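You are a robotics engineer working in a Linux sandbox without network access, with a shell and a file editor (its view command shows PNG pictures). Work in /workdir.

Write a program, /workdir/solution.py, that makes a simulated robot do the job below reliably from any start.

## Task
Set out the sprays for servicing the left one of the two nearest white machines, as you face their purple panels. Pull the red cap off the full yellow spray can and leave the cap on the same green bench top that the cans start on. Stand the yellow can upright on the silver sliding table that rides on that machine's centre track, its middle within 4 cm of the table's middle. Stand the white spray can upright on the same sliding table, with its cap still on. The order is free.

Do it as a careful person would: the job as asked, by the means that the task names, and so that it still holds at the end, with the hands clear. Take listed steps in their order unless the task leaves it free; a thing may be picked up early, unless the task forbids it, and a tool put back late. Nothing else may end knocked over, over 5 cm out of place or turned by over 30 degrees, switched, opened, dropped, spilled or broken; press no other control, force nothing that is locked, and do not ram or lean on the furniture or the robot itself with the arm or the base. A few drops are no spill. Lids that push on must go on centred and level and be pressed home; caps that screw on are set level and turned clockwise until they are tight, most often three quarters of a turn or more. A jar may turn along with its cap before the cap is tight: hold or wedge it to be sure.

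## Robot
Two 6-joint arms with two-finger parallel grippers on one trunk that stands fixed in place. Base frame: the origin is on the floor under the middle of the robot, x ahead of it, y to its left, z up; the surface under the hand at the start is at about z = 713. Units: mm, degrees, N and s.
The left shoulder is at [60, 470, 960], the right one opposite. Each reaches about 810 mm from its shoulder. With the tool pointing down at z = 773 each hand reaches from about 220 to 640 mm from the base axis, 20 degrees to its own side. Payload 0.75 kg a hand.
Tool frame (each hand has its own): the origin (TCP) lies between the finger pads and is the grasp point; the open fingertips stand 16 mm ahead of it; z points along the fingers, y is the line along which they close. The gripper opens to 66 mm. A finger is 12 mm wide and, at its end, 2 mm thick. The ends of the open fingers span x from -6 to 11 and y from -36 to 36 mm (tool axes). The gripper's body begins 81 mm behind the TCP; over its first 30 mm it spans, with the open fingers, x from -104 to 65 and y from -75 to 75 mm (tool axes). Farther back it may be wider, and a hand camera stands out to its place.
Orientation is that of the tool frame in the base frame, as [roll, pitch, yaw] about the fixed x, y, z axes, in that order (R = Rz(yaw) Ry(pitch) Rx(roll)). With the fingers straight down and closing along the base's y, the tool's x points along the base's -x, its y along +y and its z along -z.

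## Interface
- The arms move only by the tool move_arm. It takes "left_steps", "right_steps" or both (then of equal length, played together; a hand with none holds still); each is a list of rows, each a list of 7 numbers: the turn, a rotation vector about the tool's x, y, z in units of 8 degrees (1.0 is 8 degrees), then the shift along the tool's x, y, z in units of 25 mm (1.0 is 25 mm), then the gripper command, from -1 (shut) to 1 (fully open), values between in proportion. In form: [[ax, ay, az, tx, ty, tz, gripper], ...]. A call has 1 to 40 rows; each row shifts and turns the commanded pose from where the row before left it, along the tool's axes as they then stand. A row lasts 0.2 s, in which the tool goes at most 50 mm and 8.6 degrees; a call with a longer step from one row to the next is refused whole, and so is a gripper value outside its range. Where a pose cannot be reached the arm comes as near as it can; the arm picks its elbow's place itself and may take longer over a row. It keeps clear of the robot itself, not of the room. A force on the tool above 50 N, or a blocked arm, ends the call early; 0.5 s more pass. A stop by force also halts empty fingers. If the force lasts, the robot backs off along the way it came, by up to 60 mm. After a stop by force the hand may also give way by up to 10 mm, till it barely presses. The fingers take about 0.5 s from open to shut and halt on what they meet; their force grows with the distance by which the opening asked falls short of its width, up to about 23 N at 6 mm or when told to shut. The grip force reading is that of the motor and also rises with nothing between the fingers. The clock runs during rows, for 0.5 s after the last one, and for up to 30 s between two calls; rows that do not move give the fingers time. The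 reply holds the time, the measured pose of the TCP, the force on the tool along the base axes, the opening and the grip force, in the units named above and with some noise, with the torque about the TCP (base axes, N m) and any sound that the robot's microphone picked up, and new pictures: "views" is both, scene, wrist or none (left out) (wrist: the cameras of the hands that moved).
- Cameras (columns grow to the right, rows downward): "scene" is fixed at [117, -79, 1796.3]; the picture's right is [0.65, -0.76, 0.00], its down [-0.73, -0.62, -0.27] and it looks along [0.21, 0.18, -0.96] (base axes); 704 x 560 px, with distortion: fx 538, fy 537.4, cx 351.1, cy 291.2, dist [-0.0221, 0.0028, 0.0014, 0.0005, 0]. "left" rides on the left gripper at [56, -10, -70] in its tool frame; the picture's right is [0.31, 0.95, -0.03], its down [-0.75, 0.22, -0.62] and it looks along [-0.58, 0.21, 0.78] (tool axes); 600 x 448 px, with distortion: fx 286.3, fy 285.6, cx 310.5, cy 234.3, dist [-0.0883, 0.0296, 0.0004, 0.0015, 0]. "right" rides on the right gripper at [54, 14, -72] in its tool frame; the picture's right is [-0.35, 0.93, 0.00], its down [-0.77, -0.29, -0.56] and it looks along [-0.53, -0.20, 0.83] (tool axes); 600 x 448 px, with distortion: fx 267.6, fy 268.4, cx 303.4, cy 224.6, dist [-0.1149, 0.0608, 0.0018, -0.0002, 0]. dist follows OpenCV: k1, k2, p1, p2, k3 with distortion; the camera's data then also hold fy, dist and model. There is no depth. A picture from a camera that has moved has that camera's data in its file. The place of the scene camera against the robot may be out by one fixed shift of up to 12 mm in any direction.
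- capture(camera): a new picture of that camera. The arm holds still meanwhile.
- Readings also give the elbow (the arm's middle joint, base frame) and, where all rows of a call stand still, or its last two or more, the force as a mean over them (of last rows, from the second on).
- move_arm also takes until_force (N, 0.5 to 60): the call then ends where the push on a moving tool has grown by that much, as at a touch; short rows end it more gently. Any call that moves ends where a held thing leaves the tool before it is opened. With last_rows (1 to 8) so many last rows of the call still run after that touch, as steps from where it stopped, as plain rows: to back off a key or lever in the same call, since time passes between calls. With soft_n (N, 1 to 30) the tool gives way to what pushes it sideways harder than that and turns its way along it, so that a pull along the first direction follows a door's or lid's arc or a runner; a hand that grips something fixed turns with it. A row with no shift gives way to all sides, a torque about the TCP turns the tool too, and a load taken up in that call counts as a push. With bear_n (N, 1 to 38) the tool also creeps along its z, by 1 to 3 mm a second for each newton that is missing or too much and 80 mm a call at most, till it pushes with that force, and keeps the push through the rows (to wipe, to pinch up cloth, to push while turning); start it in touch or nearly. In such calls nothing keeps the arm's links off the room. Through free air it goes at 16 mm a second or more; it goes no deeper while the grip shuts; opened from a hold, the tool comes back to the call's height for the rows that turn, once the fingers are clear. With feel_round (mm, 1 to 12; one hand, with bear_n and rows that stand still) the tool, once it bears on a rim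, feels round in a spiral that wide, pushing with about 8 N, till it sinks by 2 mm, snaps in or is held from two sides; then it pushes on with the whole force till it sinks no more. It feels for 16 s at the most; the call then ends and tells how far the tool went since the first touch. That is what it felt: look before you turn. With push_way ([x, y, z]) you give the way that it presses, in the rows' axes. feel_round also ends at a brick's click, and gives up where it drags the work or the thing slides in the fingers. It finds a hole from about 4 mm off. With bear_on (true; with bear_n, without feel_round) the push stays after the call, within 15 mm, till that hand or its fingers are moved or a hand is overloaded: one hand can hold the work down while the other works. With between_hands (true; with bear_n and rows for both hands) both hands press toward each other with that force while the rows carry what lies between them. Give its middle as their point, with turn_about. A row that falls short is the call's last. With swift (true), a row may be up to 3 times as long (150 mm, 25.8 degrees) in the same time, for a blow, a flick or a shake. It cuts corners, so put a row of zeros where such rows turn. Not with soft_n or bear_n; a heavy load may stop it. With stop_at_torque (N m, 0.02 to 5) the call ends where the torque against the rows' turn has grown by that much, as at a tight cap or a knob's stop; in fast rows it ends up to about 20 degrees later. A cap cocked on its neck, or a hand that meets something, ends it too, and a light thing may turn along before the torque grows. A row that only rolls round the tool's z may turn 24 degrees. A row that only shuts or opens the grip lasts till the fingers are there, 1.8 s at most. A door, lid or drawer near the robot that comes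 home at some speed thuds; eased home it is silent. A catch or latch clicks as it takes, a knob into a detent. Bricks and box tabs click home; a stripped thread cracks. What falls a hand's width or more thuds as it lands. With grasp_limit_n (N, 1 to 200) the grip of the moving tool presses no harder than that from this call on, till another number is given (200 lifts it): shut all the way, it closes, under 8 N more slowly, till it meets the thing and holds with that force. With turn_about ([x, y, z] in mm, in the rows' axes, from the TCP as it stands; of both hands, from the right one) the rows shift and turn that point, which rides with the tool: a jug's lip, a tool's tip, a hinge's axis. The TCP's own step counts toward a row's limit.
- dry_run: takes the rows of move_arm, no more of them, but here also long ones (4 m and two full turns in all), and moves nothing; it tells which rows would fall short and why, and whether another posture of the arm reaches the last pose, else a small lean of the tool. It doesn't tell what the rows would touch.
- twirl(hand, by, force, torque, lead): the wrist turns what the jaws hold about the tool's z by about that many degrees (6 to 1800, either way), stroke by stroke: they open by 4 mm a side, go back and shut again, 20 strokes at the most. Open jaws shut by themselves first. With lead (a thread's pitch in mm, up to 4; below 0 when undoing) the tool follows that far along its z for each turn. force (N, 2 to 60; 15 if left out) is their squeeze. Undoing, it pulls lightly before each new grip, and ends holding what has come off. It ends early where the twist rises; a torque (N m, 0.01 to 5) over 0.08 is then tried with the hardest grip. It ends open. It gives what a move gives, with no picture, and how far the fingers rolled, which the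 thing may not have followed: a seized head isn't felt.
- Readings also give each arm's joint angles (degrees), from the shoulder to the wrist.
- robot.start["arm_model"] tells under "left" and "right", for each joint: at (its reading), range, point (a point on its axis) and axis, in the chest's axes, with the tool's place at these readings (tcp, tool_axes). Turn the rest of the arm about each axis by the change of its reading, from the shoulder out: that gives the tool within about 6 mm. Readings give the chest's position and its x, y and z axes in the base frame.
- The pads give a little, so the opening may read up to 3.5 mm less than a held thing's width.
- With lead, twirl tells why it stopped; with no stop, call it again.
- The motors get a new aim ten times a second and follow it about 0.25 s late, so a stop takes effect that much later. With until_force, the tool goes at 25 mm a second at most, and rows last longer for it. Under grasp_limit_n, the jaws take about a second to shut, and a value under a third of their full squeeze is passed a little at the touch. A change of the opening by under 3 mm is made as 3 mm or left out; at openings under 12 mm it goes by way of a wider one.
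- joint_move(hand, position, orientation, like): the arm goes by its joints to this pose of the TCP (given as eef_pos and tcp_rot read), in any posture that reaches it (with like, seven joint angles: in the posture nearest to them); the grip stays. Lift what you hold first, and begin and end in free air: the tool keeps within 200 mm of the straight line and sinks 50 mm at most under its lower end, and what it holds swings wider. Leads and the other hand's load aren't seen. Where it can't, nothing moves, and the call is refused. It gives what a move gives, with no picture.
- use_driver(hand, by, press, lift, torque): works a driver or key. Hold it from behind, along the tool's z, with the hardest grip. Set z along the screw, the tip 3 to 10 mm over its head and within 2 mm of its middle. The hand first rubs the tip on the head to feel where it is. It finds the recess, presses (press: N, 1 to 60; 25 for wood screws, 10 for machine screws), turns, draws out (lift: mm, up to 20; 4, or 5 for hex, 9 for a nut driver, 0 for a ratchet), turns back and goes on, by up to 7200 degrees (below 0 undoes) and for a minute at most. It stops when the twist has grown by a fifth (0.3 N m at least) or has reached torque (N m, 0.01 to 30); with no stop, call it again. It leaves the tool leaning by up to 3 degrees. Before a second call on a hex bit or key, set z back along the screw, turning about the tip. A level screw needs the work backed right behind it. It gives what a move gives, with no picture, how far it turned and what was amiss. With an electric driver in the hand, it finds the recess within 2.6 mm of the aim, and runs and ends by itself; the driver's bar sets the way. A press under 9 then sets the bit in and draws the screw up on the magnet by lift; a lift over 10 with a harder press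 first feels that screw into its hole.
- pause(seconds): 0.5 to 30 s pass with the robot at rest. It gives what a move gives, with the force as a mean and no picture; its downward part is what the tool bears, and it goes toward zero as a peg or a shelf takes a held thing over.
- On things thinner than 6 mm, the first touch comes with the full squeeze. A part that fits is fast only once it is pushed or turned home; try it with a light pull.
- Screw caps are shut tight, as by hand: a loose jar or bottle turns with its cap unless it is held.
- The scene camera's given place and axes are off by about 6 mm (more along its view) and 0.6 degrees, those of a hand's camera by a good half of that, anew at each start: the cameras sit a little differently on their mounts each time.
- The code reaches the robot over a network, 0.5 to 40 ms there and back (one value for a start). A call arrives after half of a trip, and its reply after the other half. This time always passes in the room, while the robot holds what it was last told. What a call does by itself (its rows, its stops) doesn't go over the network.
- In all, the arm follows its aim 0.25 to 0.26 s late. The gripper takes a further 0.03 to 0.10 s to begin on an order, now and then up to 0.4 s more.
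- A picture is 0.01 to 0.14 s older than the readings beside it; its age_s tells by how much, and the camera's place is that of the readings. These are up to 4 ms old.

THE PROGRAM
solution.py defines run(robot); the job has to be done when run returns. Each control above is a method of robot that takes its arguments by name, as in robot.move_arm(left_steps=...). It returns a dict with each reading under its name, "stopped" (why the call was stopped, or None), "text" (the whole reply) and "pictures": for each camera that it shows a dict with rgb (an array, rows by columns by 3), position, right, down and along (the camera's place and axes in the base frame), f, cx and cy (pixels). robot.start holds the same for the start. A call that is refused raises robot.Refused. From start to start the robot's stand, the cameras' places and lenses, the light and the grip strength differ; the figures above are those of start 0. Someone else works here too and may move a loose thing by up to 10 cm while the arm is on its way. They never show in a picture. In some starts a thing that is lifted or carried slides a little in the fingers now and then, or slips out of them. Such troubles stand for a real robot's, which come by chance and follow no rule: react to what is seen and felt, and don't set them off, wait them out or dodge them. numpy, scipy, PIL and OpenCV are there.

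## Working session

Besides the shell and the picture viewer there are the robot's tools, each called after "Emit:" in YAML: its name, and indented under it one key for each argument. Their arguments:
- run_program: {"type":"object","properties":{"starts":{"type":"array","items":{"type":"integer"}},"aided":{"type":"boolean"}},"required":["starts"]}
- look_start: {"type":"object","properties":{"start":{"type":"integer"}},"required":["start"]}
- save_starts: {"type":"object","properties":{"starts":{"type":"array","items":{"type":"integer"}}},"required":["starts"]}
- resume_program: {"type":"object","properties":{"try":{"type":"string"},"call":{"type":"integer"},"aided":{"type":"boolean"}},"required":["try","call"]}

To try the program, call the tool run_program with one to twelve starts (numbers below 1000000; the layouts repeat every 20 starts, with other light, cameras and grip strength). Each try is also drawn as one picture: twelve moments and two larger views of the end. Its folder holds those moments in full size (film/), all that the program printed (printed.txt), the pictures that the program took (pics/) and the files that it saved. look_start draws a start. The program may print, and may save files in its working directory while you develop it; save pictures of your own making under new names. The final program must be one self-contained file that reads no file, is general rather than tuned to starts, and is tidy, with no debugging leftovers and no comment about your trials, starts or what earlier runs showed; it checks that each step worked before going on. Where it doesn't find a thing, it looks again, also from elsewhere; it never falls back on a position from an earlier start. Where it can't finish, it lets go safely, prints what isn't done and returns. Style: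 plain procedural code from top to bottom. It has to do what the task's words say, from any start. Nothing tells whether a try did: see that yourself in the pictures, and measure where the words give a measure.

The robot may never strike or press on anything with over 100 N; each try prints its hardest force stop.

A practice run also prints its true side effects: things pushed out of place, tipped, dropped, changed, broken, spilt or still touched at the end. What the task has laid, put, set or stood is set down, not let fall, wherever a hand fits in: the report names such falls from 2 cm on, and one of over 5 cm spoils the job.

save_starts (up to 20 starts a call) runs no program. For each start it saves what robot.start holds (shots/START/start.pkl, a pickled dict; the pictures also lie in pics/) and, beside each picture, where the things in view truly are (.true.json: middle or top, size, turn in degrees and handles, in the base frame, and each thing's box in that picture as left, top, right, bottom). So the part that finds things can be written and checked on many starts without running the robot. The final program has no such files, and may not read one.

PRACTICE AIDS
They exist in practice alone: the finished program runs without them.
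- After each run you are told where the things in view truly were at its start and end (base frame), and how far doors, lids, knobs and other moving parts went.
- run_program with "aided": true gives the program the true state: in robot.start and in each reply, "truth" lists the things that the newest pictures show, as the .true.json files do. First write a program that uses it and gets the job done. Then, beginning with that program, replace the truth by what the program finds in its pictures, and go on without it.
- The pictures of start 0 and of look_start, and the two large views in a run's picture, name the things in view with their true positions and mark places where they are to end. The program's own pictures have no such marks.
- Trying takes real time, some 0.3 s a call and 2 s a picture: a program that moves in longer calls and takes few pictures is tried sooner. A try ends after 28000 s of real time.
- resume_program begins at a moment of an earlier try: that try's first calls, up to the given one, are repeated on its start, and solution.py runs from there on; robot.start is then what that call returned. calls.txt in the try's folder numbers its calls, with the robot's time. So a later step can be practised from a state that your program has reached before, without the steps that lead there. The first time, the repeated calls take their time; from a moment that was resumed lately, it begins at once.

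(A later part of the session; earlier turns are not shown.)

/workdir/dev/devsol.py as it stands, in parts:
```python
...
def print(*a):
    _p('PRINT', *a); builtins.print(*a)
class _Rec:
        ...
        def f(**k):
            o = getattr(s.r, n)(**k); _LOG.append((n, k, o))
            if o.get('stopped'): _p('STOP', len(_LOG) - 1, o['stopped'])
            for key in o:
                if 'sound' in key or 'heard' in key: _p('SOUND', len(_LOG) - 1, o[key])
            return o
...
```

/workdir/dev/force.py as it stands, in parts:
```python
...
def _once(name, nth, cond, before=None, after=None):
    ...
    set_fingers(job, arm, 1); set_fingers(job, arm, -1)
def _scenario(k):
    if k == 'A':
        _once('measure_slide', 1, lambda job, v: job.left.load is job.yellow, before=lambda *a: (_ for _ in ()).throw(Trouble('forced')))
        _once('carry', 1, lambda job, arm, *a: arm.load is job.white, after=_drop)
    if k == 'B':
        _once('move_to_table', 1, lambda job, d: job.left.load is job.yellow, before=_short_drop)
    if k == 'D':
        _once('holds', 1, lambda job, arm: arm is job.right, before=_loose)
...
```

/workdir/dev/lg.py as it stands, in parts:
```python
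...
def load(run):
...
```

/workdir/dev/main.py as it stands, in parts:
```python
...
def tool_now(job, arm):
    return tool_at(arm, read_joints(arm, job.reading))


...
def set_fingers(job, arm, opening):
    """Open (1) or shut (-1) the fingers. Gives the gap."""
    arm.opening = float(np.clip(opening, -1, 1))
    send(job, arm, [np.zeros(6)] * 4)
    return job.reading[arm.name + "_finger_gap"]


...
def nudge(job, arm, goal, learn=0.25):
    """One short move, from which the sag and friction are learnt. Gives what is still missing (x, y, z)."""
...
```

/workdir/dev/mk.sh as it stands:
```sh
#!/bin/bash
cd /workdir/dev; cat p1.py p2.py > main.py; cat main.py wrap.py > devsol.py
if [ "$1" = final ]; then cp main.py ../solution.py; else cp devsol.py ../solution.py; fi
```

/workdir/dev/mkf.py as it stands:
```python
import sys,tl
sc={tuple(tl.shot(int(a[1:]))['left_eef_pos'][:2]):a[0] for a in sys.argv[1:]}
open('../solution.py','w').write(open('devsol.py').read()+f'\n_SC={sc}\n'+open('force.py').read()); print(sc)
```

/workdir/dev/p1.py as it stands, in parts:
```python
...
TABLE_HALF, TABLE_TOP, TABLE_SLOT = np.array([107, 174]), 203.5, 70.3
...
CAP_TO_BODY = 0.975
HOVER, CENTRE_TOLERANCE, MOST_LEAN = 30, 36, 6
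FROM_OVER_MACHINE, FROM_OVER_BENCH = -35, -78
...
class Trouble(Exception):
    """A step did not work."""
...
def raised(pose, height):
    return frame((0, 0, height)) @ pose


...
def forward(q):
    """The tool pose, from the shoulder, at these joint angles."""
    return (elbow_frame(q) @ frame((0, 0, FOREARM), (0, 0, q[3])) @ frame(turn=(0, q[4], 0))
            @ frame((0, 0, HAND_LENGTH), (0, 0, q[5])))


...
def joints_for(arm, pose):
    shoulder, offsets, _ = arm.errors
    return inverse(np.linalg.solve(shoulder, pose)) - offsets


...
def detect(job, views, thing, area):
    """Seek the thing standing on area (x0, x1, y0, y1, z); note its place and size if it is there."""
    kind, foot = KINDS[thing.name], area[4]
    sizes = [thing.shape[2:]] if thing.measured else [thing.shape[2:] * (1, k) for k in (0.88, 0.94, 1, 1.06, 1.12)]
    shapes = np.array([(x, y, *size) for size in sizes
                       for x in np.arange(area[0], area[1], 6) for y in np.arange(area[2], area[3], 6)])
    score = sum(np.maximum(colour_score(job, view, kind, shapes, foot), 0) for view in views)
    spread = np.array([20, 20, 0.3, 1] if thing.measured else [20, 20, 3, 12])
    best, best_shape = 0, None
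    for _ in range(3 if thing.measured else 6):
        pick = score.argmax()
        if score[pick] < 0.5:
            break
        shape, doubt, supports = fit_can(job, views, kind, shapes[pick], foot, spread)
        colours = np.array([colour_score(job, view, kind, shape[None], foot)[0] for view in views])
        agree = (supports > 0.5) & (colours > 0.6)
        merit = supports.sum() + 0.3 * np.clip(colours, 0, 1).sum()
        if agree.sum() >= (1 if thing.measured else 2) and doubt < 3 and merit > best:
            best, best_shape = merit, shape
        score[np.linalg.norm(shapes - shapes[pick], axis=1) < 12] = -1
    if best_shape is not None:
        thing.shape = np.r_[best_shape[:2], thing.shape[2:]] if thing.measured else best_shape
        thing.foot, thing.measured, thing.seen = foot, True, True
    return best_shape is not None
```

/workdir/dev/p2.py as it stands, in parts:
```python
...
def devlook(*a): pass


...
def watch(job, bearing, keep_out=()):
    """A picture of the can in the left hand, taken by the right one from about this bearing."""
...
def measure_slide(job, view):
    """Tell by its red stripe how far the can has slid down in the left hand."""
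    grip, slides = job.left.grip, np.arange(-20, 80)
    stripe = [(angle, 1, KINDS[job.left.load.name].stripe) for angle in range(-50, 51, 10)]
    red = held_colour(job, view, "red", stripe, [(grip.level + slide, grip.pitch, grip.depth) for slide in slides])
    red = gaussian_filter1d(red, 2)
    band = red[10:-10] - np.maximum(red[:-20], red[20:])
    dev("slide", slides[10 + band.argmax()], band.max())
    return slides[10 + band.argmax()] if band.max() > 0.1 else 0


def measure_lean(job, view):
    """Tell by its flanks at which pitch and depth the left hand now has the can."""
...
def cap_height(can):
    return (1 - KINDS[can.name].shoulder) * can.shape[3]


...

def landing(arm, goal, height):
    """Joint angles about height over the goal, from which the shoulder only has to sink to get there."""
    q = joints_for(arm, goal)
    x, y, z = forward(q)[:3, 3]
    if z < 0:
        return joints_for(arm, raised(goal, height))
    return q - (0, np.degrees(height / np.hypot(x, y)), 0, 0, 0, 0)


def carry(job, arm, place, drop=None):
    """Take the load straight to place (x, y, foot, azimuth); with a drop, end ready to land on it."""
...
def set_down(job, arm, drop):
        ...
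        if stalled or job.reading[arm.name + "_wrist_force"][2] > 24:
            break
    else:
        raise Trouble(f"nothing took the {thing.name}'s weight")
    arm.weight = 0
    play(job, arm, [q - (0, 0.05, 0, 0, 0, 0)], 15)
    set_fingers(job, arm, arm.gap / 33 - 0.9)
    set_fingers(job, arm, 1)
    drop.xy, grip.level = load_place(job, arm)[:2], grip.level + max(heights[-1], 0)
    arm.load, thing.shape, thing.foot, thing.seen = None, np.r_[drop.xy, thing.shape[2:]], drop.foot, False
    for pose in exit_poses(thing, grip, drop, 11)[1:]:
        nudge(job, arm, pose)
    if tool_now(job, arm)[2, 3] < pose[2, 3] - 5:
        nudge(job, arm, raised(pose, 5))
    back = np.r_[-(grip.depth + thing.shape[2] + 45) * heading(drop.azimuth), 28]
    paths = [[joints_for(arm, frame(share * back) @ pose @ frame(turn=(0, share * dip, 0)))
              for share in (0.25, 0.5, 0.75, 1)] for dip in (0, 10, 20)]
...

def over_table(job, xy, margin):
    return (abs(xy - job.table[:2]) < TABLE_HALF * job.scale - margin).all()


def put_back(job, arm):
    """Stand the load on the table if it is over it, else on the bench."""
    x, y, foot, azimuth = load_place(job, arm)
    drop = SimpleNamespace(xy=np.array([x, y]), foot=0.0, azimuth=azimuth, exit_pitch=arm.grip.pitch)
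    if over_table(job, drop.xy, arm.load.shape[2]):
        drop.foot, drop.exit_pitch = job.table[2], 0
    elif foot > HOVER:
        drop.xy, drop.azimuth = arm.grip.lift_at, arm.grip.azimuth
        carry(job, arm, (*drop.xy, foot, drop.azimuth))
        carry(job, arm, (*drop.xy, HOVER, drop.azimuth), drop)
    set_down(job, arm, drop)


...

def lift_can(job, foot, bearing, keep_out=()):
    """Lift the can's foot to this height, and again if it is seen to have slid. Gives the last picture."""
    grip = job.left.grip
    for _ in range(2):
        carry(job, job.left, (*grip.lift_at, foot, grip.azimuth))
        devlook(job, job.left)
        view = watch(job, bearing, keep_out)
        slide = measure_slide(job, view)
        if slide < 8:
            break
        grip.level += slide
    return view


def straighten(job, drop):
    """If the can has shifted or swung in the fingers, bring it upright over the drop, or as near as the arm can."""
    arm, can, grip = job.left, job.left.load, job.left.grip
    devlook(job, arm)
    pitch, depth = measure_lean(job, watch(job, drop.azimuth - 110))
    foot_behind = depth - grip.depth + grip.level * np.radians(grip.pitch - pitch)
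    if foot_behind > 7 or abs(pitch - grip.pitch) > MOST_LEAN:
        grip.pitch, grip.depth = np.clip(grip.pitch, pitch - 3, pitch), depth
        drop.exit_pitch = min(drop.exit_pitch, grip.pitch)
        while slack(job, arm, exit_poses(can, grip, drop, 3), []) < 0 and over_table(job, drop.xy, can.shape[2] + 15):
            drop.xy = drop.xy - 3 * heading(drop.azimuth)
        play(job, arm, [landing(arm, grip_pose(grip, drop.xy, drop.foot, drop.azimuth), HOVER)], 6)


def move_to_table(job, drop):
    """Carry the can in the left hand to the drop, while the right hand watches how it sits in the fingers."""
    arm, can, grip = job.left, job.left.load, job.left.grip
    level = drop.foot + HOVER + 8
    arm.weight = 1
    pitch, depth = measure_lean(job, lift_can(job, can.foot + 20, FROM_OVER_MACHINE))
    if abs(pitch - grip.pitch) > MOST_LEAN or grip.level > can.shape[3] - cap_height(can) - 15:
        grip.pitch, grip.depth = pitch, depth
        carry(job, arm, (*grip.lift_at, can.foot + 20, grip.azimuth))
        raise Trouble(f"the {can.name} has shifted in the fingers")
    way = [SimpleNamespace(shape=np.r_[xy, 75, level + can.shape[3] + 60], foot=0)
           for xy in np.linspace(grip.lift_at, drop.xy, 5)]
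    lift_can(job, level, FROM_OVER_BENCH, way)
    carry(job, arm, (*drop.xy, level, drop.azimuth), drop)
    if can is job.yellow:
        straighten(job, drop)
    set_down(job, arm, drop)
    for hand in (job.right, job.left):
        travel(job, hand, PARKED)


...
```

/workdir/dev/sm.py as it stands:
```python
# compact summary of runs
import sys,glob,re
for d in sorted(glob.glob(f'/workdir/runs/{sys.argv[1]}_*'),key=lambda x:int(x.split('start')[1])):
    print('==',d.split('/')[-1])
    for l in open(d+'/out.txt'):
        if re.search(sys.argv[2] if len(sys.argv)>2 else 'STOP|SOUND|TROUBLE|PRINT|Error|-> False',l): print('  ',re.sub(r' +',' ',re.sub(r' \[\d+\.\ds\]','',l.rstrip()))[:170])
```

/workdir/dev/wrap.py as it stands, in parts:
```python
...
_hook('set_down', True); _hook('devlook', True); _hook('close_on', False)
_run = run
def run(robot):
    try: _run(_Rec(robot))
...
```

```bash
cd /workdir/dev && python - <<'E'
import pickle
for s in (66,41):
  L=pickle.load(open(f'/workdir/runs/025_start{s}/log.pkl','rb'))
  for i,(n,k,o) in enumerate(L):
    if n=='joint_move' and i>2:
        print(s,i,k['hand'],[round(v) for v in k['like']],'from',L[i-1][2].get(k['hand']+'_joint angles'),L[i-1][2].get('left_eef_pos'),'to',o[k['hand']+'_joint angles'],o['left_eef_pos'],o['t'])
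E
python sm.py 025 'STOP|SOUND|TROUBLE|PRINT|Error|FORCE'; grep -n -B12 "FORCE" ../runs/025_start66/out.txt | head -20 | cut -c1-160;  tail -n 32 ../runs/025_start66/out.txt | sed -E 's/ +/ /g' | cut -c1-160; ls ../runs/025_start66/film
```

```text
66 112 left [1, -2, 0, 80, 67, 17, -69] from [1.9, 6.5, 0.0, 78.7, 89.8, -12.4, -91.6] [647.8, 493.0, 1293.0] to [1.6, 0.0, 0.0, 80.1, 66.8, 16.8, -68.3] [606.0, 401.8, 1321.7] 176.5
41 91 left [5, -6, 0, 78, 49, 17, -51] from [6.8, 1.3, 0.0, 75.5, 65.1, -12.4, -68.7] [604.9, 443.9, 1389.5] to [5.3, -4.0, 0.0, 77.9, 49.2, 16.8, -51.9] [574.6, 378.8, 1363.8] 151.6
== 025_start41
   89 FORCE [ -6.8 1.2 75.6 -65.2 -12.3 68.7]
   SOUND 137 pop
   205 FORCE [-36.8 10.3 52.1 21.8 2.2 -19. ]
   206 FORCE the left arm fell short [-36.9 23.4 16. 1.9 23.3 1.1]
   206 move_to_table TROUBLE the left arm fell short
   PRINT Trouble: the left arm fell short.
   PRINT Done: both cans stand on the table, the cap on the bench.
== 025_start66
   SOUND 69 pop, thud
   110 FORCE [ -1.9 6.5 78.8 -89.7 -11.8 91.4]
   156 find TROUBLE the white can is not seen standing anywhere
   PRINT Trouble: the white can is not seen standing anywhere.
   201 find TROUBLE the white can is not seen standing anywhere
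   PRINT Trouble: the white can is not seen standing anywhere.
   248 find TROUBLE the white can is not seen standing anywhere
   PRINT Trouble: the white can is not seen standing anywhere.
   295 find TROUBLE the white can is not seen standing anywhere
   PRINT Trouble: the white can is not seen standing anywhere.
   SOUND 355 pop
   422 FORCE [-22.6 12.4 55.4 3.5 1.2 -1.3]
   423 FORCE the left arm fell short [-22.6 26.5 16.3 0.1 24.1 2.1]
   423 move_to_table TROUBLE the left arm fell short
   PRINT Trouble: the left arm fell short.
   PRINT Done: both cans stand on the table, the cap on the bench.
122-97 set_fingers ( left 1) -> 65.90 q[  -7   39   66 -102   20  107] F[2.9, 0.5, -1.8] gap 65.9 [0.0s]
123-98 nudge  -> [-0.2 -1.1 -3.9] q[ -7  37  61 -90  21  96] F[0.2, -0.1, -8.2] gap 65.9 [0.0s]
124-99 nudge  -> [-0.1 -1.8 -2.7] q[ -7  36  60 -88  21  93] F[1.0, 0.7, -7.3] gap 65.9 [0.0s]
125-100 nudge  -> [-1.1 -1.  -0.3] q[ -7  36  59 -86  21  91] F[-4.7, 0.6, -6.1] gap 65.9 [0.0s]
126-101 nudge  -> [-0.2 -0.1  1.1] q[ -7  36  58 -85  21  89] F[1.5, -0.8, -6.9] gap 65.9 [0.0s]
127-102 nudge  -> [-0.4 -0.2 -0.2] q[ -7  36  56 -83  21  86] F[0.1, 0.4, -7.1] gap 65.9 [0.0s]
128-103 nudge  -> [-0.3 -0.7  1.5] q[ -7  36  55 -80  21  83] F[0.3, 0.9, -8.7] gap 65.9 [0.0s]
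129-104 nudge  -> [-0.6  0.1  3.2] q[ -7  36  53 -78  21  80] F[-6.0, 0.0, -6.7] gap 65.9 [0.0s]
130-105 nudge  -> [0.2 1.5 0.1] q[ -7  36  51 -76  22  78] F[-9.3, -1.2, -5.4] gap 65.9 [0.0s]
131-106 nudge  -> [0.6 0.6 0.3] q[ -7  36  49 -73  22  74] F[-17.3, 1.8, -3.4] gap 65.9 [0.0s]
132-107 nudge  -> [ 0.3  0.1 -0.8] q[ -7  36  47 -69  22  70] F[-23.8, 1.5, -3.9] gap 65.9 [0.0s]
133-108 set_down  -> None  [0.1s]
134:110 FORCE [ -1.9   6.5  78.8 -89.7 -11.8  91.4]
--
709-409 set_fingers ( left 1) -> 65.90 q[-22  42  43   2  19   1] F[3.4, -2.8, -2.2] gap 65.9 [0.0s]
710-410 nudge  -> [0.2 0.5 3.2] q[-23  42  42   2  20   0] F[-10.0, 3.8, -5.7] gap 65.9 [0.0s]
711-411 nudge  -> [ 0.   1.1 -5. ] q[-23  42  40   1  19   0] F[9.5, -5.6, -0.3] gap 65.9 [0.0s]
712-412 nudge  -> [ 0.1 -0.5  0.1] q[-23  42  41   3  18  -1] F[35.0, -15.4, 9.0] gap 65.9 [0.0s]
713-413 nudge  -> [0.2 1.1 0.7] q[-22  42  40   1  17   0] F[-9.7, 2.8, -6.7] gap 65.9 [0.0s]
714-414 nudge  -> [-0.5 -0.2  1.2] q[-22  42  39   3  17  -1] F[-5.1, 1.5, -6.4] gap 65.9 [0.0s]
427 detect -> True {name=open can shape=[-21.9 3.8 33.1 245.6] foot=210.54 measured=True seen=True} [0.0s]
428 travel ( left [ 0 -28 85 0 105 0]) -> None q[ -2 -27 86 0 104 -1] F[5.1, -1.8, 3.9] gap 65.9 [0.0s]
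428 find -> None [0.9s]
429 travel ( left [ -1.2 0. 85.6 -50.6 31.1 -35. ]) -> None q[ -2 0 86 -51 30 -34] F[6.5, 0.1, 7.9] gap 65.9 [0.0s]
430 look ( left) -> view n31 rms 0.25 f10 s 1.034 [ -0.6 731.2 188.6 769.5 -6. ] [-2.7 -1.8 -1. -0.2 -0. -0. -0.4 0. -0.2 -0.8 -0.8 -1.3 4.8 -3.3 5. ] [0.7s]
430 fit_can -> ([-41.5 91.4 33.2 194.2] 0.55 [0.2]) [0.0s]
430 fit_can -> ([-40.4 85.8 32.8 193.7] 0.53 [0.4]) [0.0s]
430 fit_can -> ([-40.3 159.2 33.3 193.8] 0.56 [0.3]) [0.0s]
430 detect -> False {name=white can shape=[-16.4 136.1 32.9 194.7] foot=211.28 measured=True seen=False} [0.0s]
431 travel ( left [-26.4 -8.8 61.2 5. 92.5 -19.6]) -> None q[-26 -8 62 4 92 -20] F[-3.4, 3.9, -13.7] gap 65.9 [0.0s]
432 look ( left) -> view n75 rms 0.22 f10 s 1.034 [ -0.6 731.2 188.6 769.5 -6. ] [-2.7 -1.9 -1. -0.1 0. -0. -0.4 -0. -0.2 -0.8 -0.8 -1.3 4.8 -3.3 5. ] [0.7s]
432 fit_can -> ([-40.8 159.1 33.2 194.3] 0.56 [0.3 0.1]) [0.0s]
432 fit_can -> ([-50.2 91. 33. 197. ] 0.71 [0.3 0.1]) [0.0s]
432 fit_can -> ([-41.5 152.7 32.5 193.9] 0.58 [0.2 0.1]) [0.0s]
432 detect -> False {name=white can shape=[-16.4 136.1 32.9 194.7] foot=211.28 measured=True seen=False} [0.0s]
433 travel ( left [-10.7 -9.9 76.3 14.9 64.7 90.8]) -> None q[-11 -9 77 15 65 90] F[9.1, -3.4, 6.1] gap 65.9 [0.0s]
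434 look ( left) -> view n99 rms 0.17 f10 s 1.034 [ -0.6 731.2 188.6 769.5 -6. ] [-2.7 -1.9 -1. -0.1 -0. -0. -0.4 -0. -0.2 -0.8 -0.8 -1.3 4.8 -3.3 5. ] [0.7s]
434 fit_can -> ([-40.3 93.8 31.9 193.7] 0.49 [0.2 0.2 0.4]) [0.0s]
434 fit_can -> ([-41.4 97.7 33.3 193.5] 0.43 [0.1 0.1 0.5]) [0.0s]
434 fit_can -> ([-39.8 95. 32.3 193.4] 0.50 [0.2 0.2 0.5]) [0.0s]
434 detect -> True {name=white can shape=[-39.8 95. 32.9 194.7] foot=211.28 measured=True seen=True} [0.1s]
435 travel ( left [ 0 -28 85 0 105 0]) -> None q[ -2 -27 85 0 105 -1] F[3.8, -2.4, -0.2] gap 65.9 [0.0s]
435 find -> None [2.7s]
436 travel ( right [ 39.7 11.6 53. 6.5 102.8 19.1]) -> None q[ 39 11 54 6 102 19] F[-13.3, -10.8, -17.6] gap 65.9 [0.0s]
437 look ( right) -> view n47 rms 0.37 f10 s 1.034 [ -0.6 731.2 188.6 769.5 -6. ] [ 1.5 0.6 0.3 -0.3 0.2 -0. -0. -0.4 0.2 -2.6 3.8 2.8 -1.1 -1.9 -8.1] [0.7s]
437 fit_can -> ([-288.9 -314. 31.2 44.8] 0.89 [1.]) [0.0s]
437 fit_can -> ([-288.9 -314. 31.2 44.8] 0.89 [1.]) [0.0s]
437 fit_can -> ([-288.9 -314. 31.2 44.8] 0.89 [1.]) [0.0s]
437 detect -> True {name=red cap shape=[-288.9 -314. 32.3 45.4] foot=0.00 measured=True seen=True} [0.0s]
438 travel ( right [ 0 -28 85 0 105 0]) -> None q[ 0 -28 85 0 105 1] F[8.1, 2.1, 7.0] gap 65.9 [0.0s]
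438 find -> None [0.9s]
PRINT Done: both cans stand on the table, the cap on the bench.
00_0s.png
01_52s.png
02_77s.png
03_114s.png
04_149s.png
05_212s.png
06_265s.png
07_385s.png
08_485s.png
09_673s.png
10_793s.png
11_921s.png
```

View /workdir/runs/025_start66/film.png

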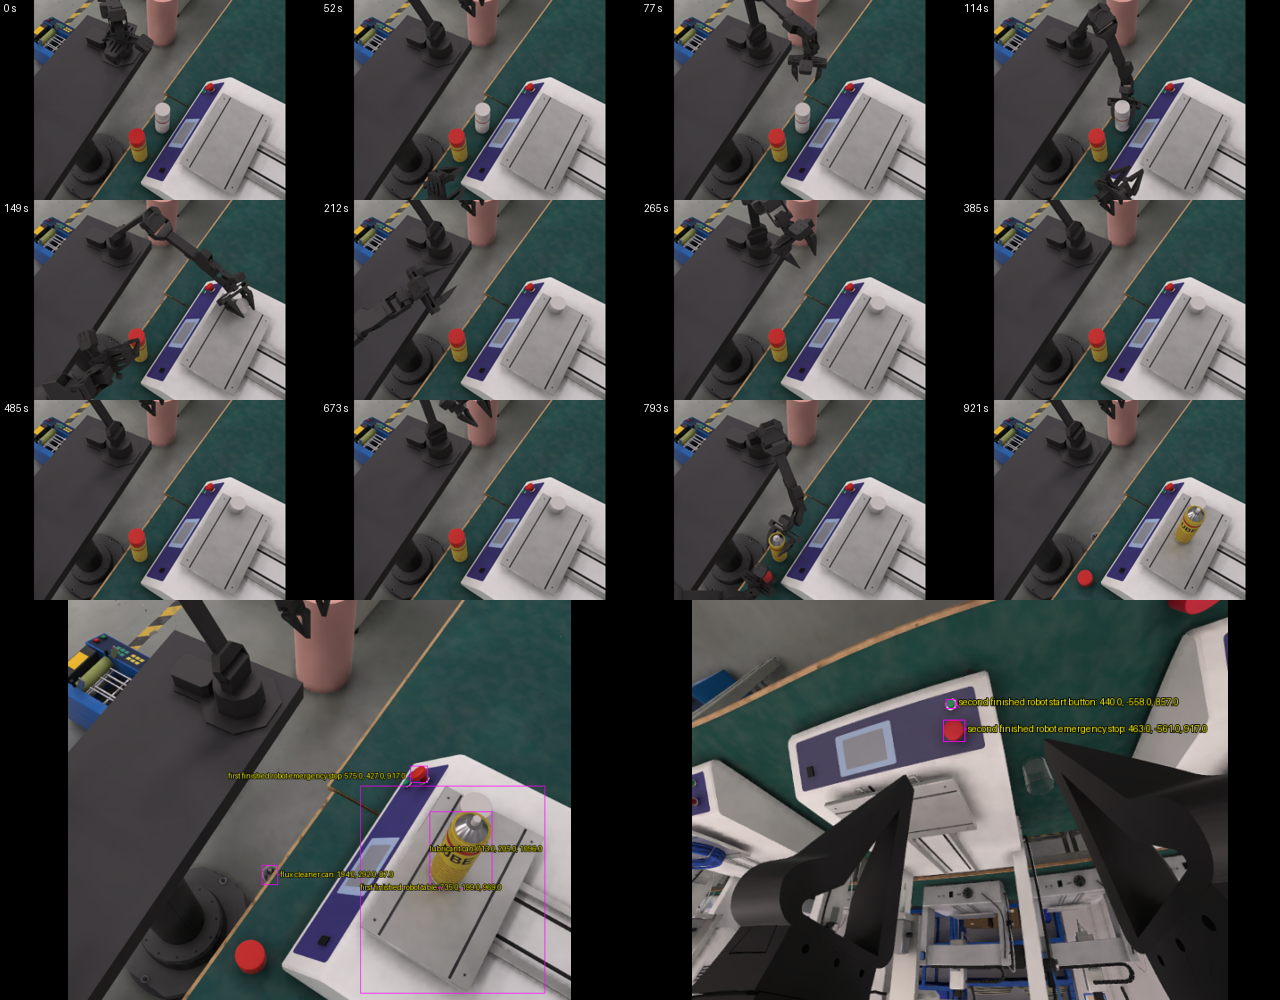

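```bash
cd /workdir/dev && awk '$1>=28 && $1<=76' ../runs/025_start66/out.txt | grep -v -E "fit_can|nudge|look \(" | sed -E 's/ +/ /g' | cut -c1-220; python - <<'E'
import pickle
L=pickle.load(open(f'/workdir/runs/025_start66/log.pkl','rb'))
for i in range(56,76):
    n,k,o=L[i]
    print(i,n,{a:(len(b) if isinstance(b,list) else b) for a,b in k.items()},o.get('t'),o.get('left_finger_gap'),o.get('left_grip_force'),o.get('left_eef_pos'),[(t['name'],t['centre'],t['tilt']) for t in o.get('truth',[]) if 'flux' in t['name']])
print(L[69][2]['text'])
E
```

```text
28 travel ( right [ 0 -28 85 0 105 0]) -> None q[ 0 -28 85 0 105 0] F[3.1, 0.6, -1.1] gap 65.9 [0.0s]
28 detect -> True {name=white can shape=[-290. -19.3 32.9 194.7] foot=0.00 measured=True seen=True} [1.3s]
28 detect -> True {name=yellow can shape=[-300.1 -190.6 33.1 245.6] foot=0.00 measured=True seen=True} [1.3s]
28 white_spots -> (([-31.9 132.7] -2.60) ([-16.2 132.7] -2.60) ([ -0.4 132.7] -2.60) ([ 15.4 132.7] -2.60) ([ 31.2 132.7] -2.60) ([ 47. 132.7] -2.60)) [0.3s]
28 plan_can -> ({level=102.97 depth=27.00 pitch=8 part=body azimuth=-65.00 lift_at=[-290. -19.3]} {xy=[-31.9 132.7] foot=211.28 azimuth=-21.34 exit_pitch=0}) [0.8s]
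29 travel ( left [-17.7 -2. 100.2 -17.5 70.2 58.7]) -> None q[-17 -2 100 -17 71 59] F[-7.3, 3.1, -1.4] gap 65.9 [0.0s]
30 detect -> True {name=white can shape=[-287.9 -20. 32.9 194.7] foot=0.00 measured=True seen=True} [0.0s]
31 travel ( left [ -2.8 11. 131.4 -101.9 70.8 144.1]) -> None q[ -3 11 131 -102 70 144] F[0.5, -0.5, 5.2] gap 65.9 [0.0s]
32 line_up -> True [0.4s]
55 lower -> True [0.1s]
58 set_fingers ( left 0.77) -> 58.00 q[ -18 35 120 -121 68 160] F[-1.8, -0.6, -8.2] gap 58.0 [0.0s]
59 set_fingers ( left -1) -> 56.50 q[ -18 35 120 -121 68 160] F[-1.1, -0.4, -4.3] gap 56.5 [0.0s]
59 close_on -> True [0.1s]
60 TRUE close_on flux cleaner can [-287.6 -17.8 93. ] fwd/left/up [-29.3 0.5 -9. ] tilt 0 gap 56.5
60 TRUE close_on can cap [-287.6 -17.8 171. ] fwd/left/up [-29.3 0.5 69. ] tilt 0 gap 56.5
60 take_can -> {xy=[-31.9 132.7] foot=211.28 azimuth=-21.34 exit_pitch=0} [1.3s]
61 carry -> None [0.0s]
62 TRUE devlook flux cleaner can [-289.5 -18. 113. ] fwd/left/up [-29.4 0.6 -9.4] tilt 1 gap 56.5
62 TRUE devlook can cap [-290.5 -18.1 191. ] fwd/left/up [-29.7 -0.4 68.6] tilt 1 gap 56.5
63 travel ( right [25.2 35.9 45. 68.7 42.7 59.2]) -> None q[25 35 46 69 43 59] F[-12.3, -6.5, -3.3] gap 65.9 [0.0s]
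64 dev slide -7 0.67
64 dev lean [0. 6. 3.] 0.55
64 dev side 0.00
65 carry -> None [0.0s]
66 TRUE devlook flux cleaner can [-292.4 -19.3 251. ] fwd/left/up [ -27.9 -3.1 -106.4] tilt 2 gap 55.4
66 TRUE devlook can cap [-289.6 -17. 330. ] fwd/left/up [-28.8 0.4 -27.4] tilt 3 gap 55.4
67 travel ( right [ 31.6 22.6 45.4 49.6 72.3 -105.7]) -> None q[ 32 23 46 49 72 -106] F[11.4, 7.3, 3.9] gap 65.9 [0.0s]
68 dev slide -10 0.00
69 carry -> None [0.0s]
70 TRUE set_down can cap [-40.3 134.9 339. ] fwd/left/up [-29.6 0. -26.9] tilt 19 gap 55.4
71 dev 51.81 -0.31 (-6.60 1.40 3.40)
72 dev 44.73 -0.35 (-12.50 1.30 2.50)
73 dev 40.00 -0.42 (-12.80 1.90 1.00)
74 dev 36.72 -0.27 (-7.40 -0.10 1.90)
75 dev 31.94 -0.32 (-4.30 0.30 3.10)
76 dev 24.61 -0.34 (-13.80 1.70 2.50)
56 move_arm {'left_steps': 1} 102.3 65.9 0.0 [451.3, 177.3, 868.9] [('flux cleaner can', [445.0, 207.0, 864.0], 0)]
57 move_arm {'left_steps': 1} 103.0 65.9 0.0 [453.7, 177.2, 871.7] [('flux cleaner can', [445.0, 207.0, 864.0], 0)]
58 move_arm {'left_steps': 4} 104.6 58.0 0.2 [453.8, 177.2, 871.8] [('flux cleaner can', [446.0, 207.0, 864.0], 0)]
59 move_arm {'left_steps': 4} 105.9 56.5 33.3 [453.7, 177.1, 871.8] [('flux cleaner can', [446.0, 207.0, 864.0], 0)]
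60 dev {'camera': 'left'} None None None None [('flux cleaner can', [446.0, 207.0, 864.0], 0)]
61 move_arm {'left_steps': 3} 107.1 56.5 33.1 [451.3, 176.9, 892.0] [('flux cleaner can', [444.0, 207.0, 884.0], 1)]
62 dev {'camera': 'left'} None None None None [('flux cleaner can', [444.0, 207.0, 884.0], 1)]
63 move_arm {'right_steps': 26} 113.8 56.5 32.8 [451.2, 177.2, 891.8] [('flux cleaner can', [444.0, 207.0, 884.0], 1)]
64 capture {'camera': 'right'} None None None None [('flux cleaner can', [444.0, 207.0, 884.0], 1)]
65 move_arm {'left_steps': 20} 118.5 55.4 33.4 [452.2, 177.9, 1123.8] [('flux cleaner can', [441.0, 206.0, 1022.0], 3)]
66 dev {'camera': 'left'} None None None None [('flux cleaner can', [441.0, 206.0, 1022.0], 2)]
67 move_arm {'right_steps': 31} 126.2 55.4 32.6 [452.2, 177.9, 1123.8] [('flux cleaner can', [442.0, 206.0, 1022.0], 2)]
68 capture {'camera': 'right'} None None None None [('flux cleaner can', [442.0, 206.0, 1022.0], 2)]
69 move_arm {'left_steps': 29} 132.6 55.4 32.4 [734.7, 316.7, 1133.4] [('flux cleaner can', [167.0, 280.0, 93.0], 18)]
70 dev {'camera': 'left'} None None None None [('flux cleaner can', [168.0, 280.0, 93.0], 17)]
71 move_arm {'left_steps': 1} 133.4 55.4 32.7 [736.1, 317.7, 1133.4] [('flux cleaner can', [195.0, 298.0, 89.0], 4)]
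72 move_arm {'left_steps': 1} 134.1 55.4 32.4 [737.3, 317.2, 1126.3] [('flux cleaner can', [194.0, 292.0, 87.0], 0)]
73 move_arm {'left_steps': 1} 134.9 55.4 32.5 [738.8, 317.2, 1121.6] [('flux cleaner can', [194.0, 292.0, 87.0], 0)]
74 move_arm {'left_steps': 1} 135.6 55.4 32.5 [739.4, 317.1, 1118.3] [('flux cleaner can', [194.0, 292.0, 87.0], 0)]
75 move_arm {'left_steps': 1} 136.3 55.4 32.9 [740.9, 317.4, 1113.6] [('flux cleaner can', [194.0, 292.0, 87.0], 0)]
t: 132.6
left_eef_pos: [734.7, 316.7, 1133.4]
left_tcp_rot: [135.9, 84.3, 108.2]
left_wrist_force: [-18.8, 2.6, 0.1]
left_moment: [0.01, -0.07, -0.4]
left_finger_gap: 55.4
left_grip_force: 32.4
left_joint angles: [7.0, 30.7, 0.0, 66.9, 98.5, 20.7, -104.7]
left_elbow: [263.0, 445.2, 1187.1]
right_eef_pos: [456.6, -56.3, 1227.6]
right_tcp_rot: [-123.5, 32.3, -23.2]
right_wrist_force: [-3.4, -1.0, -7.3]
right_moment: [0.09, -0.26, -0.33]
right_finger_gap: 65.9
right_grip_force: 0.1
right_joint angles: [31.6, 23.2, 0.0, 45.6, 49.3, 72.0, -105.9]
right_elbow: [206.9, -379.0, 1212.2]
left joints allow a turn about the tool's z of: [70.0, -280.0]
chest position: [-0.1, 0.0, 960.1]
chest axes: [[1.0, 0.0, 0.0], [0.0, 1.0, 0.0], [0.0, 0.0, 1.0]]
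heard: pop, thud
```

```bash
cd /workdir/dev && grep -h "dev slide" ../runs/0{18,19,20,21,22,23,24,25}_*/out.txt | awk '{print $5}' | sort -n | head -20 | tr '\n' ' '; echo; python - <<'E'
import glob,re,numpy as np,pickle
S={}
for d in sorted(glob.glob('/workdir/runs/02[1-5]_*'))+sorted(glob.glob('/workdir/runs/01[689]_*')):
    fits=[]
    for l in open(d+'/out.txt'):
        m=re.search(r'fit_can +-> \(\[(.*?)\] (\S+) (\[.*?\]|\.\.)\)',l)
        if m: fits.append((np.array(m[1].split(),float),m[3]))
        m=re.search(r'detect +-> (\w+) \{name=(.*?) shape=\[(.*?)\] foot=(\S+)',l)
        if m:
            if m[1]=='True':
                sh=np.array(m[3].split(),float); f=[s for x,s in fits if np.allclose(x[:2],sh[:2],atol=.11) and s!='..']
                if f: S.setdefault((m[2],float(m[4])>0),[]).append((max(map(float,f[-1][1:-1].split())),f[-1],d[14:]))
            fits=[]
for k,v in S.items(): print(k,len(v),[a[1:] for a in sorted(v)[:7]])
# gap changes while holding
out=[]
for d in sorted(glob.glob('/workdir/runs/02[1-5]_*')):
    L=pickle.load(open(d+'/log.pkl','rb')); g0=None; w=0
    for n,k,o in L:
        if 'left_steps' in k:
            if k['left_steps'][-1][6]<0:
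                if g0 is not None: w=min(w,o['left_finger_gap']-g0)
                g0=o['left_finger_gap']
            else: g0=None
    out.append('%s:%.1f'%(d[14:].replace('start',''),w))
print(' '.join(out))
E
cat rp.py; cat t27.py
```

```text
0.00 0.22 0.26 0.26 0.28 0.29 0.31 0.33 0.37 0.37 0.37 0.41 0.42 0.53 0.54 0.55 0.55 0.55 0.56 0.56 
('white can', False) 72 [('[0.8 0.  0.7 0.4 0.7 0.6]', '016_start41'), ('[0.9]', '016_start40'), ('[0.9]', '016_start44'), ('[0.9]', '016_start45'), ('[0.9]', '016_start56'), ('[0.9]', '016_start57'), ('[0.9]', '018_start56')]
('white can', True) 102 [('[0.2 0.2 0.5]', '025_start66'), ('[0.6]', '016_start44'), ('[0.6]', '016_start56'), ('[0.6]', '021_start63'), ('[0.6]', '022_start74'), ('[0.6]', '022_start76'), ('[0.6]', '022_start78')]
('yellow can', False) 68 [('[0.9 0.8 0.9 0.  0.8 0.1]', '016_start40'), ('[0.9]', '016_start44'), ('[0.9]', '016_start44'), ('[0.9]', '016_start51'), ('[0.9]', '019_start23'), ('[0.9]', '019_start36'), ('[0.9]', '021_start61')]
('open can', True) 93 [('[0.6]', '021_start65'), ('[0.9]', '016_start51'), ('[0.9]', '016_start56'), ('[0.9]', '019_start21'), ('[0.9]', '024_start46'), ('[1.]', '016_start40'), ('[1.]', '016_start41')]
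('red cap', False) 52 [('[0.8]', '016_start42'), ('[0.9]', '016_start41'), ('[0.9]', '016_start44'), ('[0.9]', '016_start57'), ('[0.9]', '016_start58'), ('[0.9]', '016_start59'), ('[0.9]', '018_start53')]
('open can', False) 24 [('[1.]', '016_start44'), ('[1.]', '016_start44'), ('[1.]', '016_start44'), ('[1.]', '016_start44'), ('[1.]', '016_start44'), ('[1.]', '016_start44'), ('[1.]', '016_start44')]
021_60:-1.4 021_61:-0.7 021_62:-0.6 021_63:-0.5 021_64:-1.7 021_65:0.0 021_66:-1.1 021_67:-1.1 021_68:-0.4 021_69:0.0 021_70:-1.5 021_71:0.0 022_72:0.0 022_73:0.0 022_74:0.0 022_75:-1.3 022_76:-1.9 022_77:0.0 022_78:-1.0 022_79:-0.5 022_90:0.0 022_96:-0.2 023_58:-0.5 023_66:-0.9 023_70:-0.6 023_76:-0.4 024_46:0.0 024_66:-1.1 025_41:0.0 025_66:-1.1
# replay the pictures of a run through the current vision code
import os,sys,pickle;os.environ.setdefault('DEVOUT','/dev/null')
import main as M, numpy as np, ov, mont, tl
np.set_printoptions(precision=1,suppress=True,linewidth=200)
def replay(run):
    L=pickle.load(open(f'/workdir/runs/{run}/log.pkl','rb'))
    class R:
        start=L[0][2]
        def capture(s,camera): return s.cur
    r=R(); job=M.begin(r)
    for i,(n,k,o) in enumerate(L):
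        if n=='capture' and k['camera']!='scene':
            r.cur=o; v=M.look(job,getattr(job,k['camera'])); v.truth=o.get('truth'); yield i,job,v
        elif 'left_eef_pos' in o: job.reading=o
def true_frame(run):
    t=tl.true(int(run.split('start')[1])); return np.linalg.inv(M.frame(t['o'],(0,0,np.degrees(t['yaw'])))),t
import pickle,re,sys,mont,numpy as np
ims=[]
for run in sys.argv[1:]:
    L=pickle.load(open(f'/workdir/runs/{run}/log.pkl','rb'))
    ii=[int(l.split()[0]) for l in open(f'/workdir/runs/{run}/out.txt') if 'dev slide' in l or 'dev lean' in l]
    for i in ii[-5:]: ims.append(L[i][2]['pictures']['right']['rgb'][...,::-1].copy())
mont.mont(ims,'/workdir/v/a.png',5,380)
```

```bash
cd /workdir/dev && python - <<'E'
import re
s=open('p2.py').read()
def rep(a,b,n=1):
    global s
    assert s.count(a)==n,(a,s.count(a)); s=s.replace(a,b)
rep('''has slid down in the left hand."""
    grip, slides = job.left.grip, np.arange(-20, 80)''','''has slid down in the left hand; nan if the stripe is not seen."""
    grip, slides = job.left.grip, np.arange(-25, 125)''')
rep("if band.max() > 0.1 else 0","if band.max() > 0.15 else np.nan")
rep('''def landing(arm, goal, height):
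    """Joint angles about height over the goal, from which the shoulder only has to sink to get there."""
    q = joints_for(arm, goal)
    x, y, z = forward(q)[:3, 3]
    if z < 0:
        return joints_for(arm, raised(goal, height))
    return q - (0, np.degrees(height / np.hypot(x, y)), 0, 0, 0, 0)
''','''def over_table(job, xy, margin):
    return (abs(xy - job.table[:2]) < TABLE_HALF * job.scale - margin).all()


def landing(arm, goal, height):
    """Joint angles about height over the goal; far out over the table, only the shoulder differs."""
    if not over_table(job, goal[:2, 3], -40):
        return joints_for(arm, raised(goal, height))
    q = joints_for(arm, goal)
    return q - (0, np.degrees(height / np.linalg.norm(forward(q)[:2, 3])), 0, 0, 0, 0)
''')
rep('''def over_table(job, xy, margin):
    return (abs(xy - job.table[:2]) < TABLE_HALF * job.scale - margin).all()


def put_back(job, arm):
    """Stand the load on the table if it is over it, else on the bench."""
''','''def put_back(job, arm):
    """Stand the load on the table if it is over it, else on the bench. It may be hanging by its very top."""
    arm.grip.level = arm.load.shape[3]
''')
s=s.replace("landing(arm,","landing(job, arm,")
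rep("grip.level + max(heights[-1], 0)","grip.level + heights[-1]")
a=s.index("def lift_can"); b=s.index("def straighten")
s=s[:a]+'''def lift_can(job, foot, bearing, keep_out=()):
    """Lift the can's foot to this height, and again if it has slid a little, until it is seen to sit well."""
    arm, can, grip = job.left, job.left.load, job.left.grip
    for turn in (0, -12, 12):
        carry(job, arm, (*grip.lift_at, foot, grip.azimuth))
        devlook(job, arm)
        view = watch(job, bearing + turn, keep_out)
        slide = measure_slide(job, view)
        if slide >= MOST_SLIDE:
            grip.level += slide
        pitch, depth = measure_lean(job, view)
        if abs(pitch - grip.pitch) > MOST_LEAN:
            grip.pitch, grip.depth = pitch, depth
            carry(job, arm, (*grip.lift_at, foot + 10, grip.azimuth))
            break
        if grip.level > can.shape[3] - cap_height(can) - 15:
            break
        if slide < MOST_SLIDE:
            return
    raise Trouble(f"the {can.name} does not sit well in the fingers")


'''+s[b:]
rep('''    pitch, depth = measure_lean(job, lift_can(job, can.foot + 20, FROM_OVER_MACHINE))
    if abs(pitch - grip.pitch) > MOST_LEAN or grip.level > can.shape[3] - cap_height(can) - 15:
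        grip.pitch, grip.depth = pitch, depth
        carry(job, arm, (*grip.lift_at, can.foot + 20, grip.azimuth))
        raise Trouble(f"the {can.name} has shifted in the fingers")
''','''    lift_can(job, can.foot + 20, FROM_OVER_MACHINE)
''')
open('p2.py','w').write(s)
s=open('p1.py').read()
rep("HOVER, CENTRE_TOLERANCE, MOST_LEAN = 30, 36, 6","HOVER, CENTRE_TOLERANCE, MOST_SLIDE, MOST_LEAN = 30, 36, 8, 6")
rep('''    best, best_shape = 0, None
    for _ in range(3 if''','''    needed = 0.45 + 0.1 * len(views) if thing.measured else 1.05
    best, best_shape = 0, None
    for _ in range(3 if''')
rep("if agree.sum() >= (1 if thing.measured else 2) and","if supports[agree].sum() > needed and")
open('p1.py','w').write(s)
E
./mk.sh; python t13.py 0 | cut -c1-130
```

```text
 0 s0.95 r29| W b32 az-90 p23 -> [ -57 -121] az-82 e23 m15| Y b46 L358 az-110 p18 -> [0 0] az-66 e18 m15| C az90 p44 d25 -> 130 az
 1 s1.05 r30| W b46 az-10 p8 -> [-17 138] az-0 e8 m15| Y b46 L359 az-90 p13 -> [-9  4] az-16 e0 m9| C az90 p44 d31 -> 130 az90
 2 s0.95 r27| W b46 az-35 p23 -> [ -60 -124] az-29 e5 m13| Y b46 L357 az-90 p13 -> [0 0] az-68 e13 m15| C az90 p44 d25 -> 130 az90
 3 s1.04 r33| W b46 az-25 p8 -> [ 16 133] az-8 e5 m14| Y b46 L361 az-90 p13 -> [-17  11] az-23 e0 m8| C az90 p44 d32 -> 130 az90
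 4 s1.06 r30| W b46 az-80 p13 -> [ 51 139] az-38 e0 m14| Y b46 L352 az-90 p8 -> [-16  12] az-50 e0 m13| C az90 p44 d36 -> 130 az90
 5 s1.07 r33| W b46 az-25 p8 -> [-33 138] az-4 e8 m15| Y b46 L362 az-90 p8 -> [-17  11] az-23 e0 m1| C az90 p44 d37 -> 130 az90
 6 s1.03 r32| W b46 az-65 p13 -> [-32 132] az-22 e5 m13| Y b46 L365 az-90 p13 -> [-19   6] az-12 e0 m6| C az80 p44 d31 -> 130 az80
 7 s0.97 r28| W b39 az-80 p23 -> [ -61 -126] az-72 e5 m13| Y b46 L362 az-90 p13 -> [0 0] az-66 e13 m15| C az90 p44 d24 -> 130 az11
 8 s0.95 r27| W b46 az-80 p23 -> [-60 -99] az-63 e5 m13| Y b46 L360 az-90 p8 -> [-8  6] az-69 e8 m15| C az90 p44 d32 -> 130 az90
 9 s0.93 r28| W b32 az-90 p23 -> [ -57 -119] az-82 e23 m15| Y b46 L353 az-95 p13 -> [0 0] az-61 e13 m15| C az90 p44 d22 -> 130 az9
10 s0.92 r28| W b46 az-80 p13 -> [-56 -95] az-57 e0 m5| Y b46 L364 az-70 p13 -> [0 0] az-53 e0 m10| C az90 p56 d20 -> 130 az110
11 s0.92 r28| W b46 az-80 p23 -> [-56 -95] az-60 e5 m12| Y b46 L360 az-90 p13 -> [-8  6] az-61 e5 m14| C az90 p44 d29 -> 130 az115
12 s0.94 r28| W b46 az-80 p23 -> [ -58 -121] az-73 e5 m13| Y b46 L360 az-90 p13 -> [0 0] az-67 e13 m15| C az90 p44 d27 -> 130 az10
13 s1.08 r30| W b46 az-75 p13 -> [ 35 143] az-30 e0 m14| Y b46 L364 az-90 p13 -> [-18  10] az-13 e0 m14| C az90 p44 d33 -> 130 az9
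14 s1.04 r29| W b46 az-15 p13 -> [-17 137] az1 e13 m15| Y b46 L356 az-90 p13 -> [-9  5] az-19 e0 m8| C az90 p44 d29 -> 130 az90
15 s0.94 r30| W b46 az-75 p13 -> [-57 -96] az-57 e0 m9| Y b46 L359 az-85 p8 -> [-17  11] az-53 e5 m14| C az90 p44 d28 -> 130 az100
16 s1.06 r31| W b46 az-30 p8 -> [ 17 138] az-12 e8 m14| Y b46 L363 az-90 p13 -> [-16  12] az-28 e0 m8| C az90 p44 d32 -> 130 az90
17 s0.94 r26| W b46 az-80 p23 -> [ -59 -122] az-62 e5 m12| Y b46 L362 az-90 p13 -> [0 0] az-61 e13 m15| C az90 p44 d27 -> 130 az95
18 s1.08 r34| W b46 az-20 p13 -> [ 16 138] az-10 e0 m14| Y b46 L363 az-90 p8 -> [-16  12] az-31 e0 m7| C az90 p44 d36 -> 130 az90
19 s0.96 r28| W b46 az-85 p18 -> [ -60 -124] az-62 e0 m12| Y b46 L360 az-90 p13 -> [0 0] az-56 e13 m15| C az90 p44 d32 -> 130 az95
```

```bash
cd /workdir/dev && python - <<'E'
s=open('force.py').read()
s=s.replace("def _scenario(k):\n","""def _regrip(job, up, down=0):
    arm = job.left; T = tool_now(job, arm)
    if down: nudge(job, arm, raised(T, -down / 2)); nudge(job, arm, raised(T, -down))
    arm.weight = 0; set_fingers(job, arm, 1)
    for h in np.linspace(0, up, 2 + int(up / 10))[1:]: nudge(job, arm, raised(T, h - down))
    set_fingers(job, arm, -1); arm.weight = 1
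def _scenario(k):
    if k == 'S':
        _once('lift_can', 1, lambda job, *a: job.left.load is job.yellow, before=lambda job, *a: _regrip(job, 26))
    if k == 'T':
        _once('lift_can', 1, lambda job, *a: job.left.load is job.white, before=lambda job, *a: _regrip(job, 26))
        _once('lift_can', 1, lambda job, *a: job.left.load is job.yellow, before=lambda job, *a: _regrip(job, 26))
    if k in 'WV':
        _once('lift_can', 2, lambda job, *a: job.left.load is job.white, before=lambda job, *a: _regrip(job, 88 if k == 'W' else 65, 20))
        _once('lift_can', 2, lambda job, *a: job.left.load is job.yellow, before=lambda job, *a: _regrip(job, 80 if k == 'W' else 45, 20))
""")
open('force.py','w').write(s)
s=open('wrap.py').read()
s=s.replace("_run = run\n","""_ml = measure_lean
def measure_lean(job, view):
    pickle.dump(dict(reading={k: v for k, v in job.reading.items()}, calibration=job.calibration, left=job.left, view=SimpleNamespace(**{**vars(view), 'colours': {k: v.astype(np.float16) for k, v in view.colours.items()}})), open('lean%03d.pkl' % (len(_LOG) - 1), 'wb'))
    return _ml(job, view)
_run = run
""")
open('wrap.py','w').write(s)
E
./mk.sh; python mkf.py S36 S32 T30 W26 V23 T35; df -h /workdir | tail -1
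```

```text
{(299.8, 470.4): 'S', (314.2, 164.9): 'S', (289.6, 20.0): 'T', (285.8, 210.3): 'W', (299.9, 470.5): 'V', (272.6, 101.7): 'T'}
/dev/vda        252G  6.1G   76G   8% /
```

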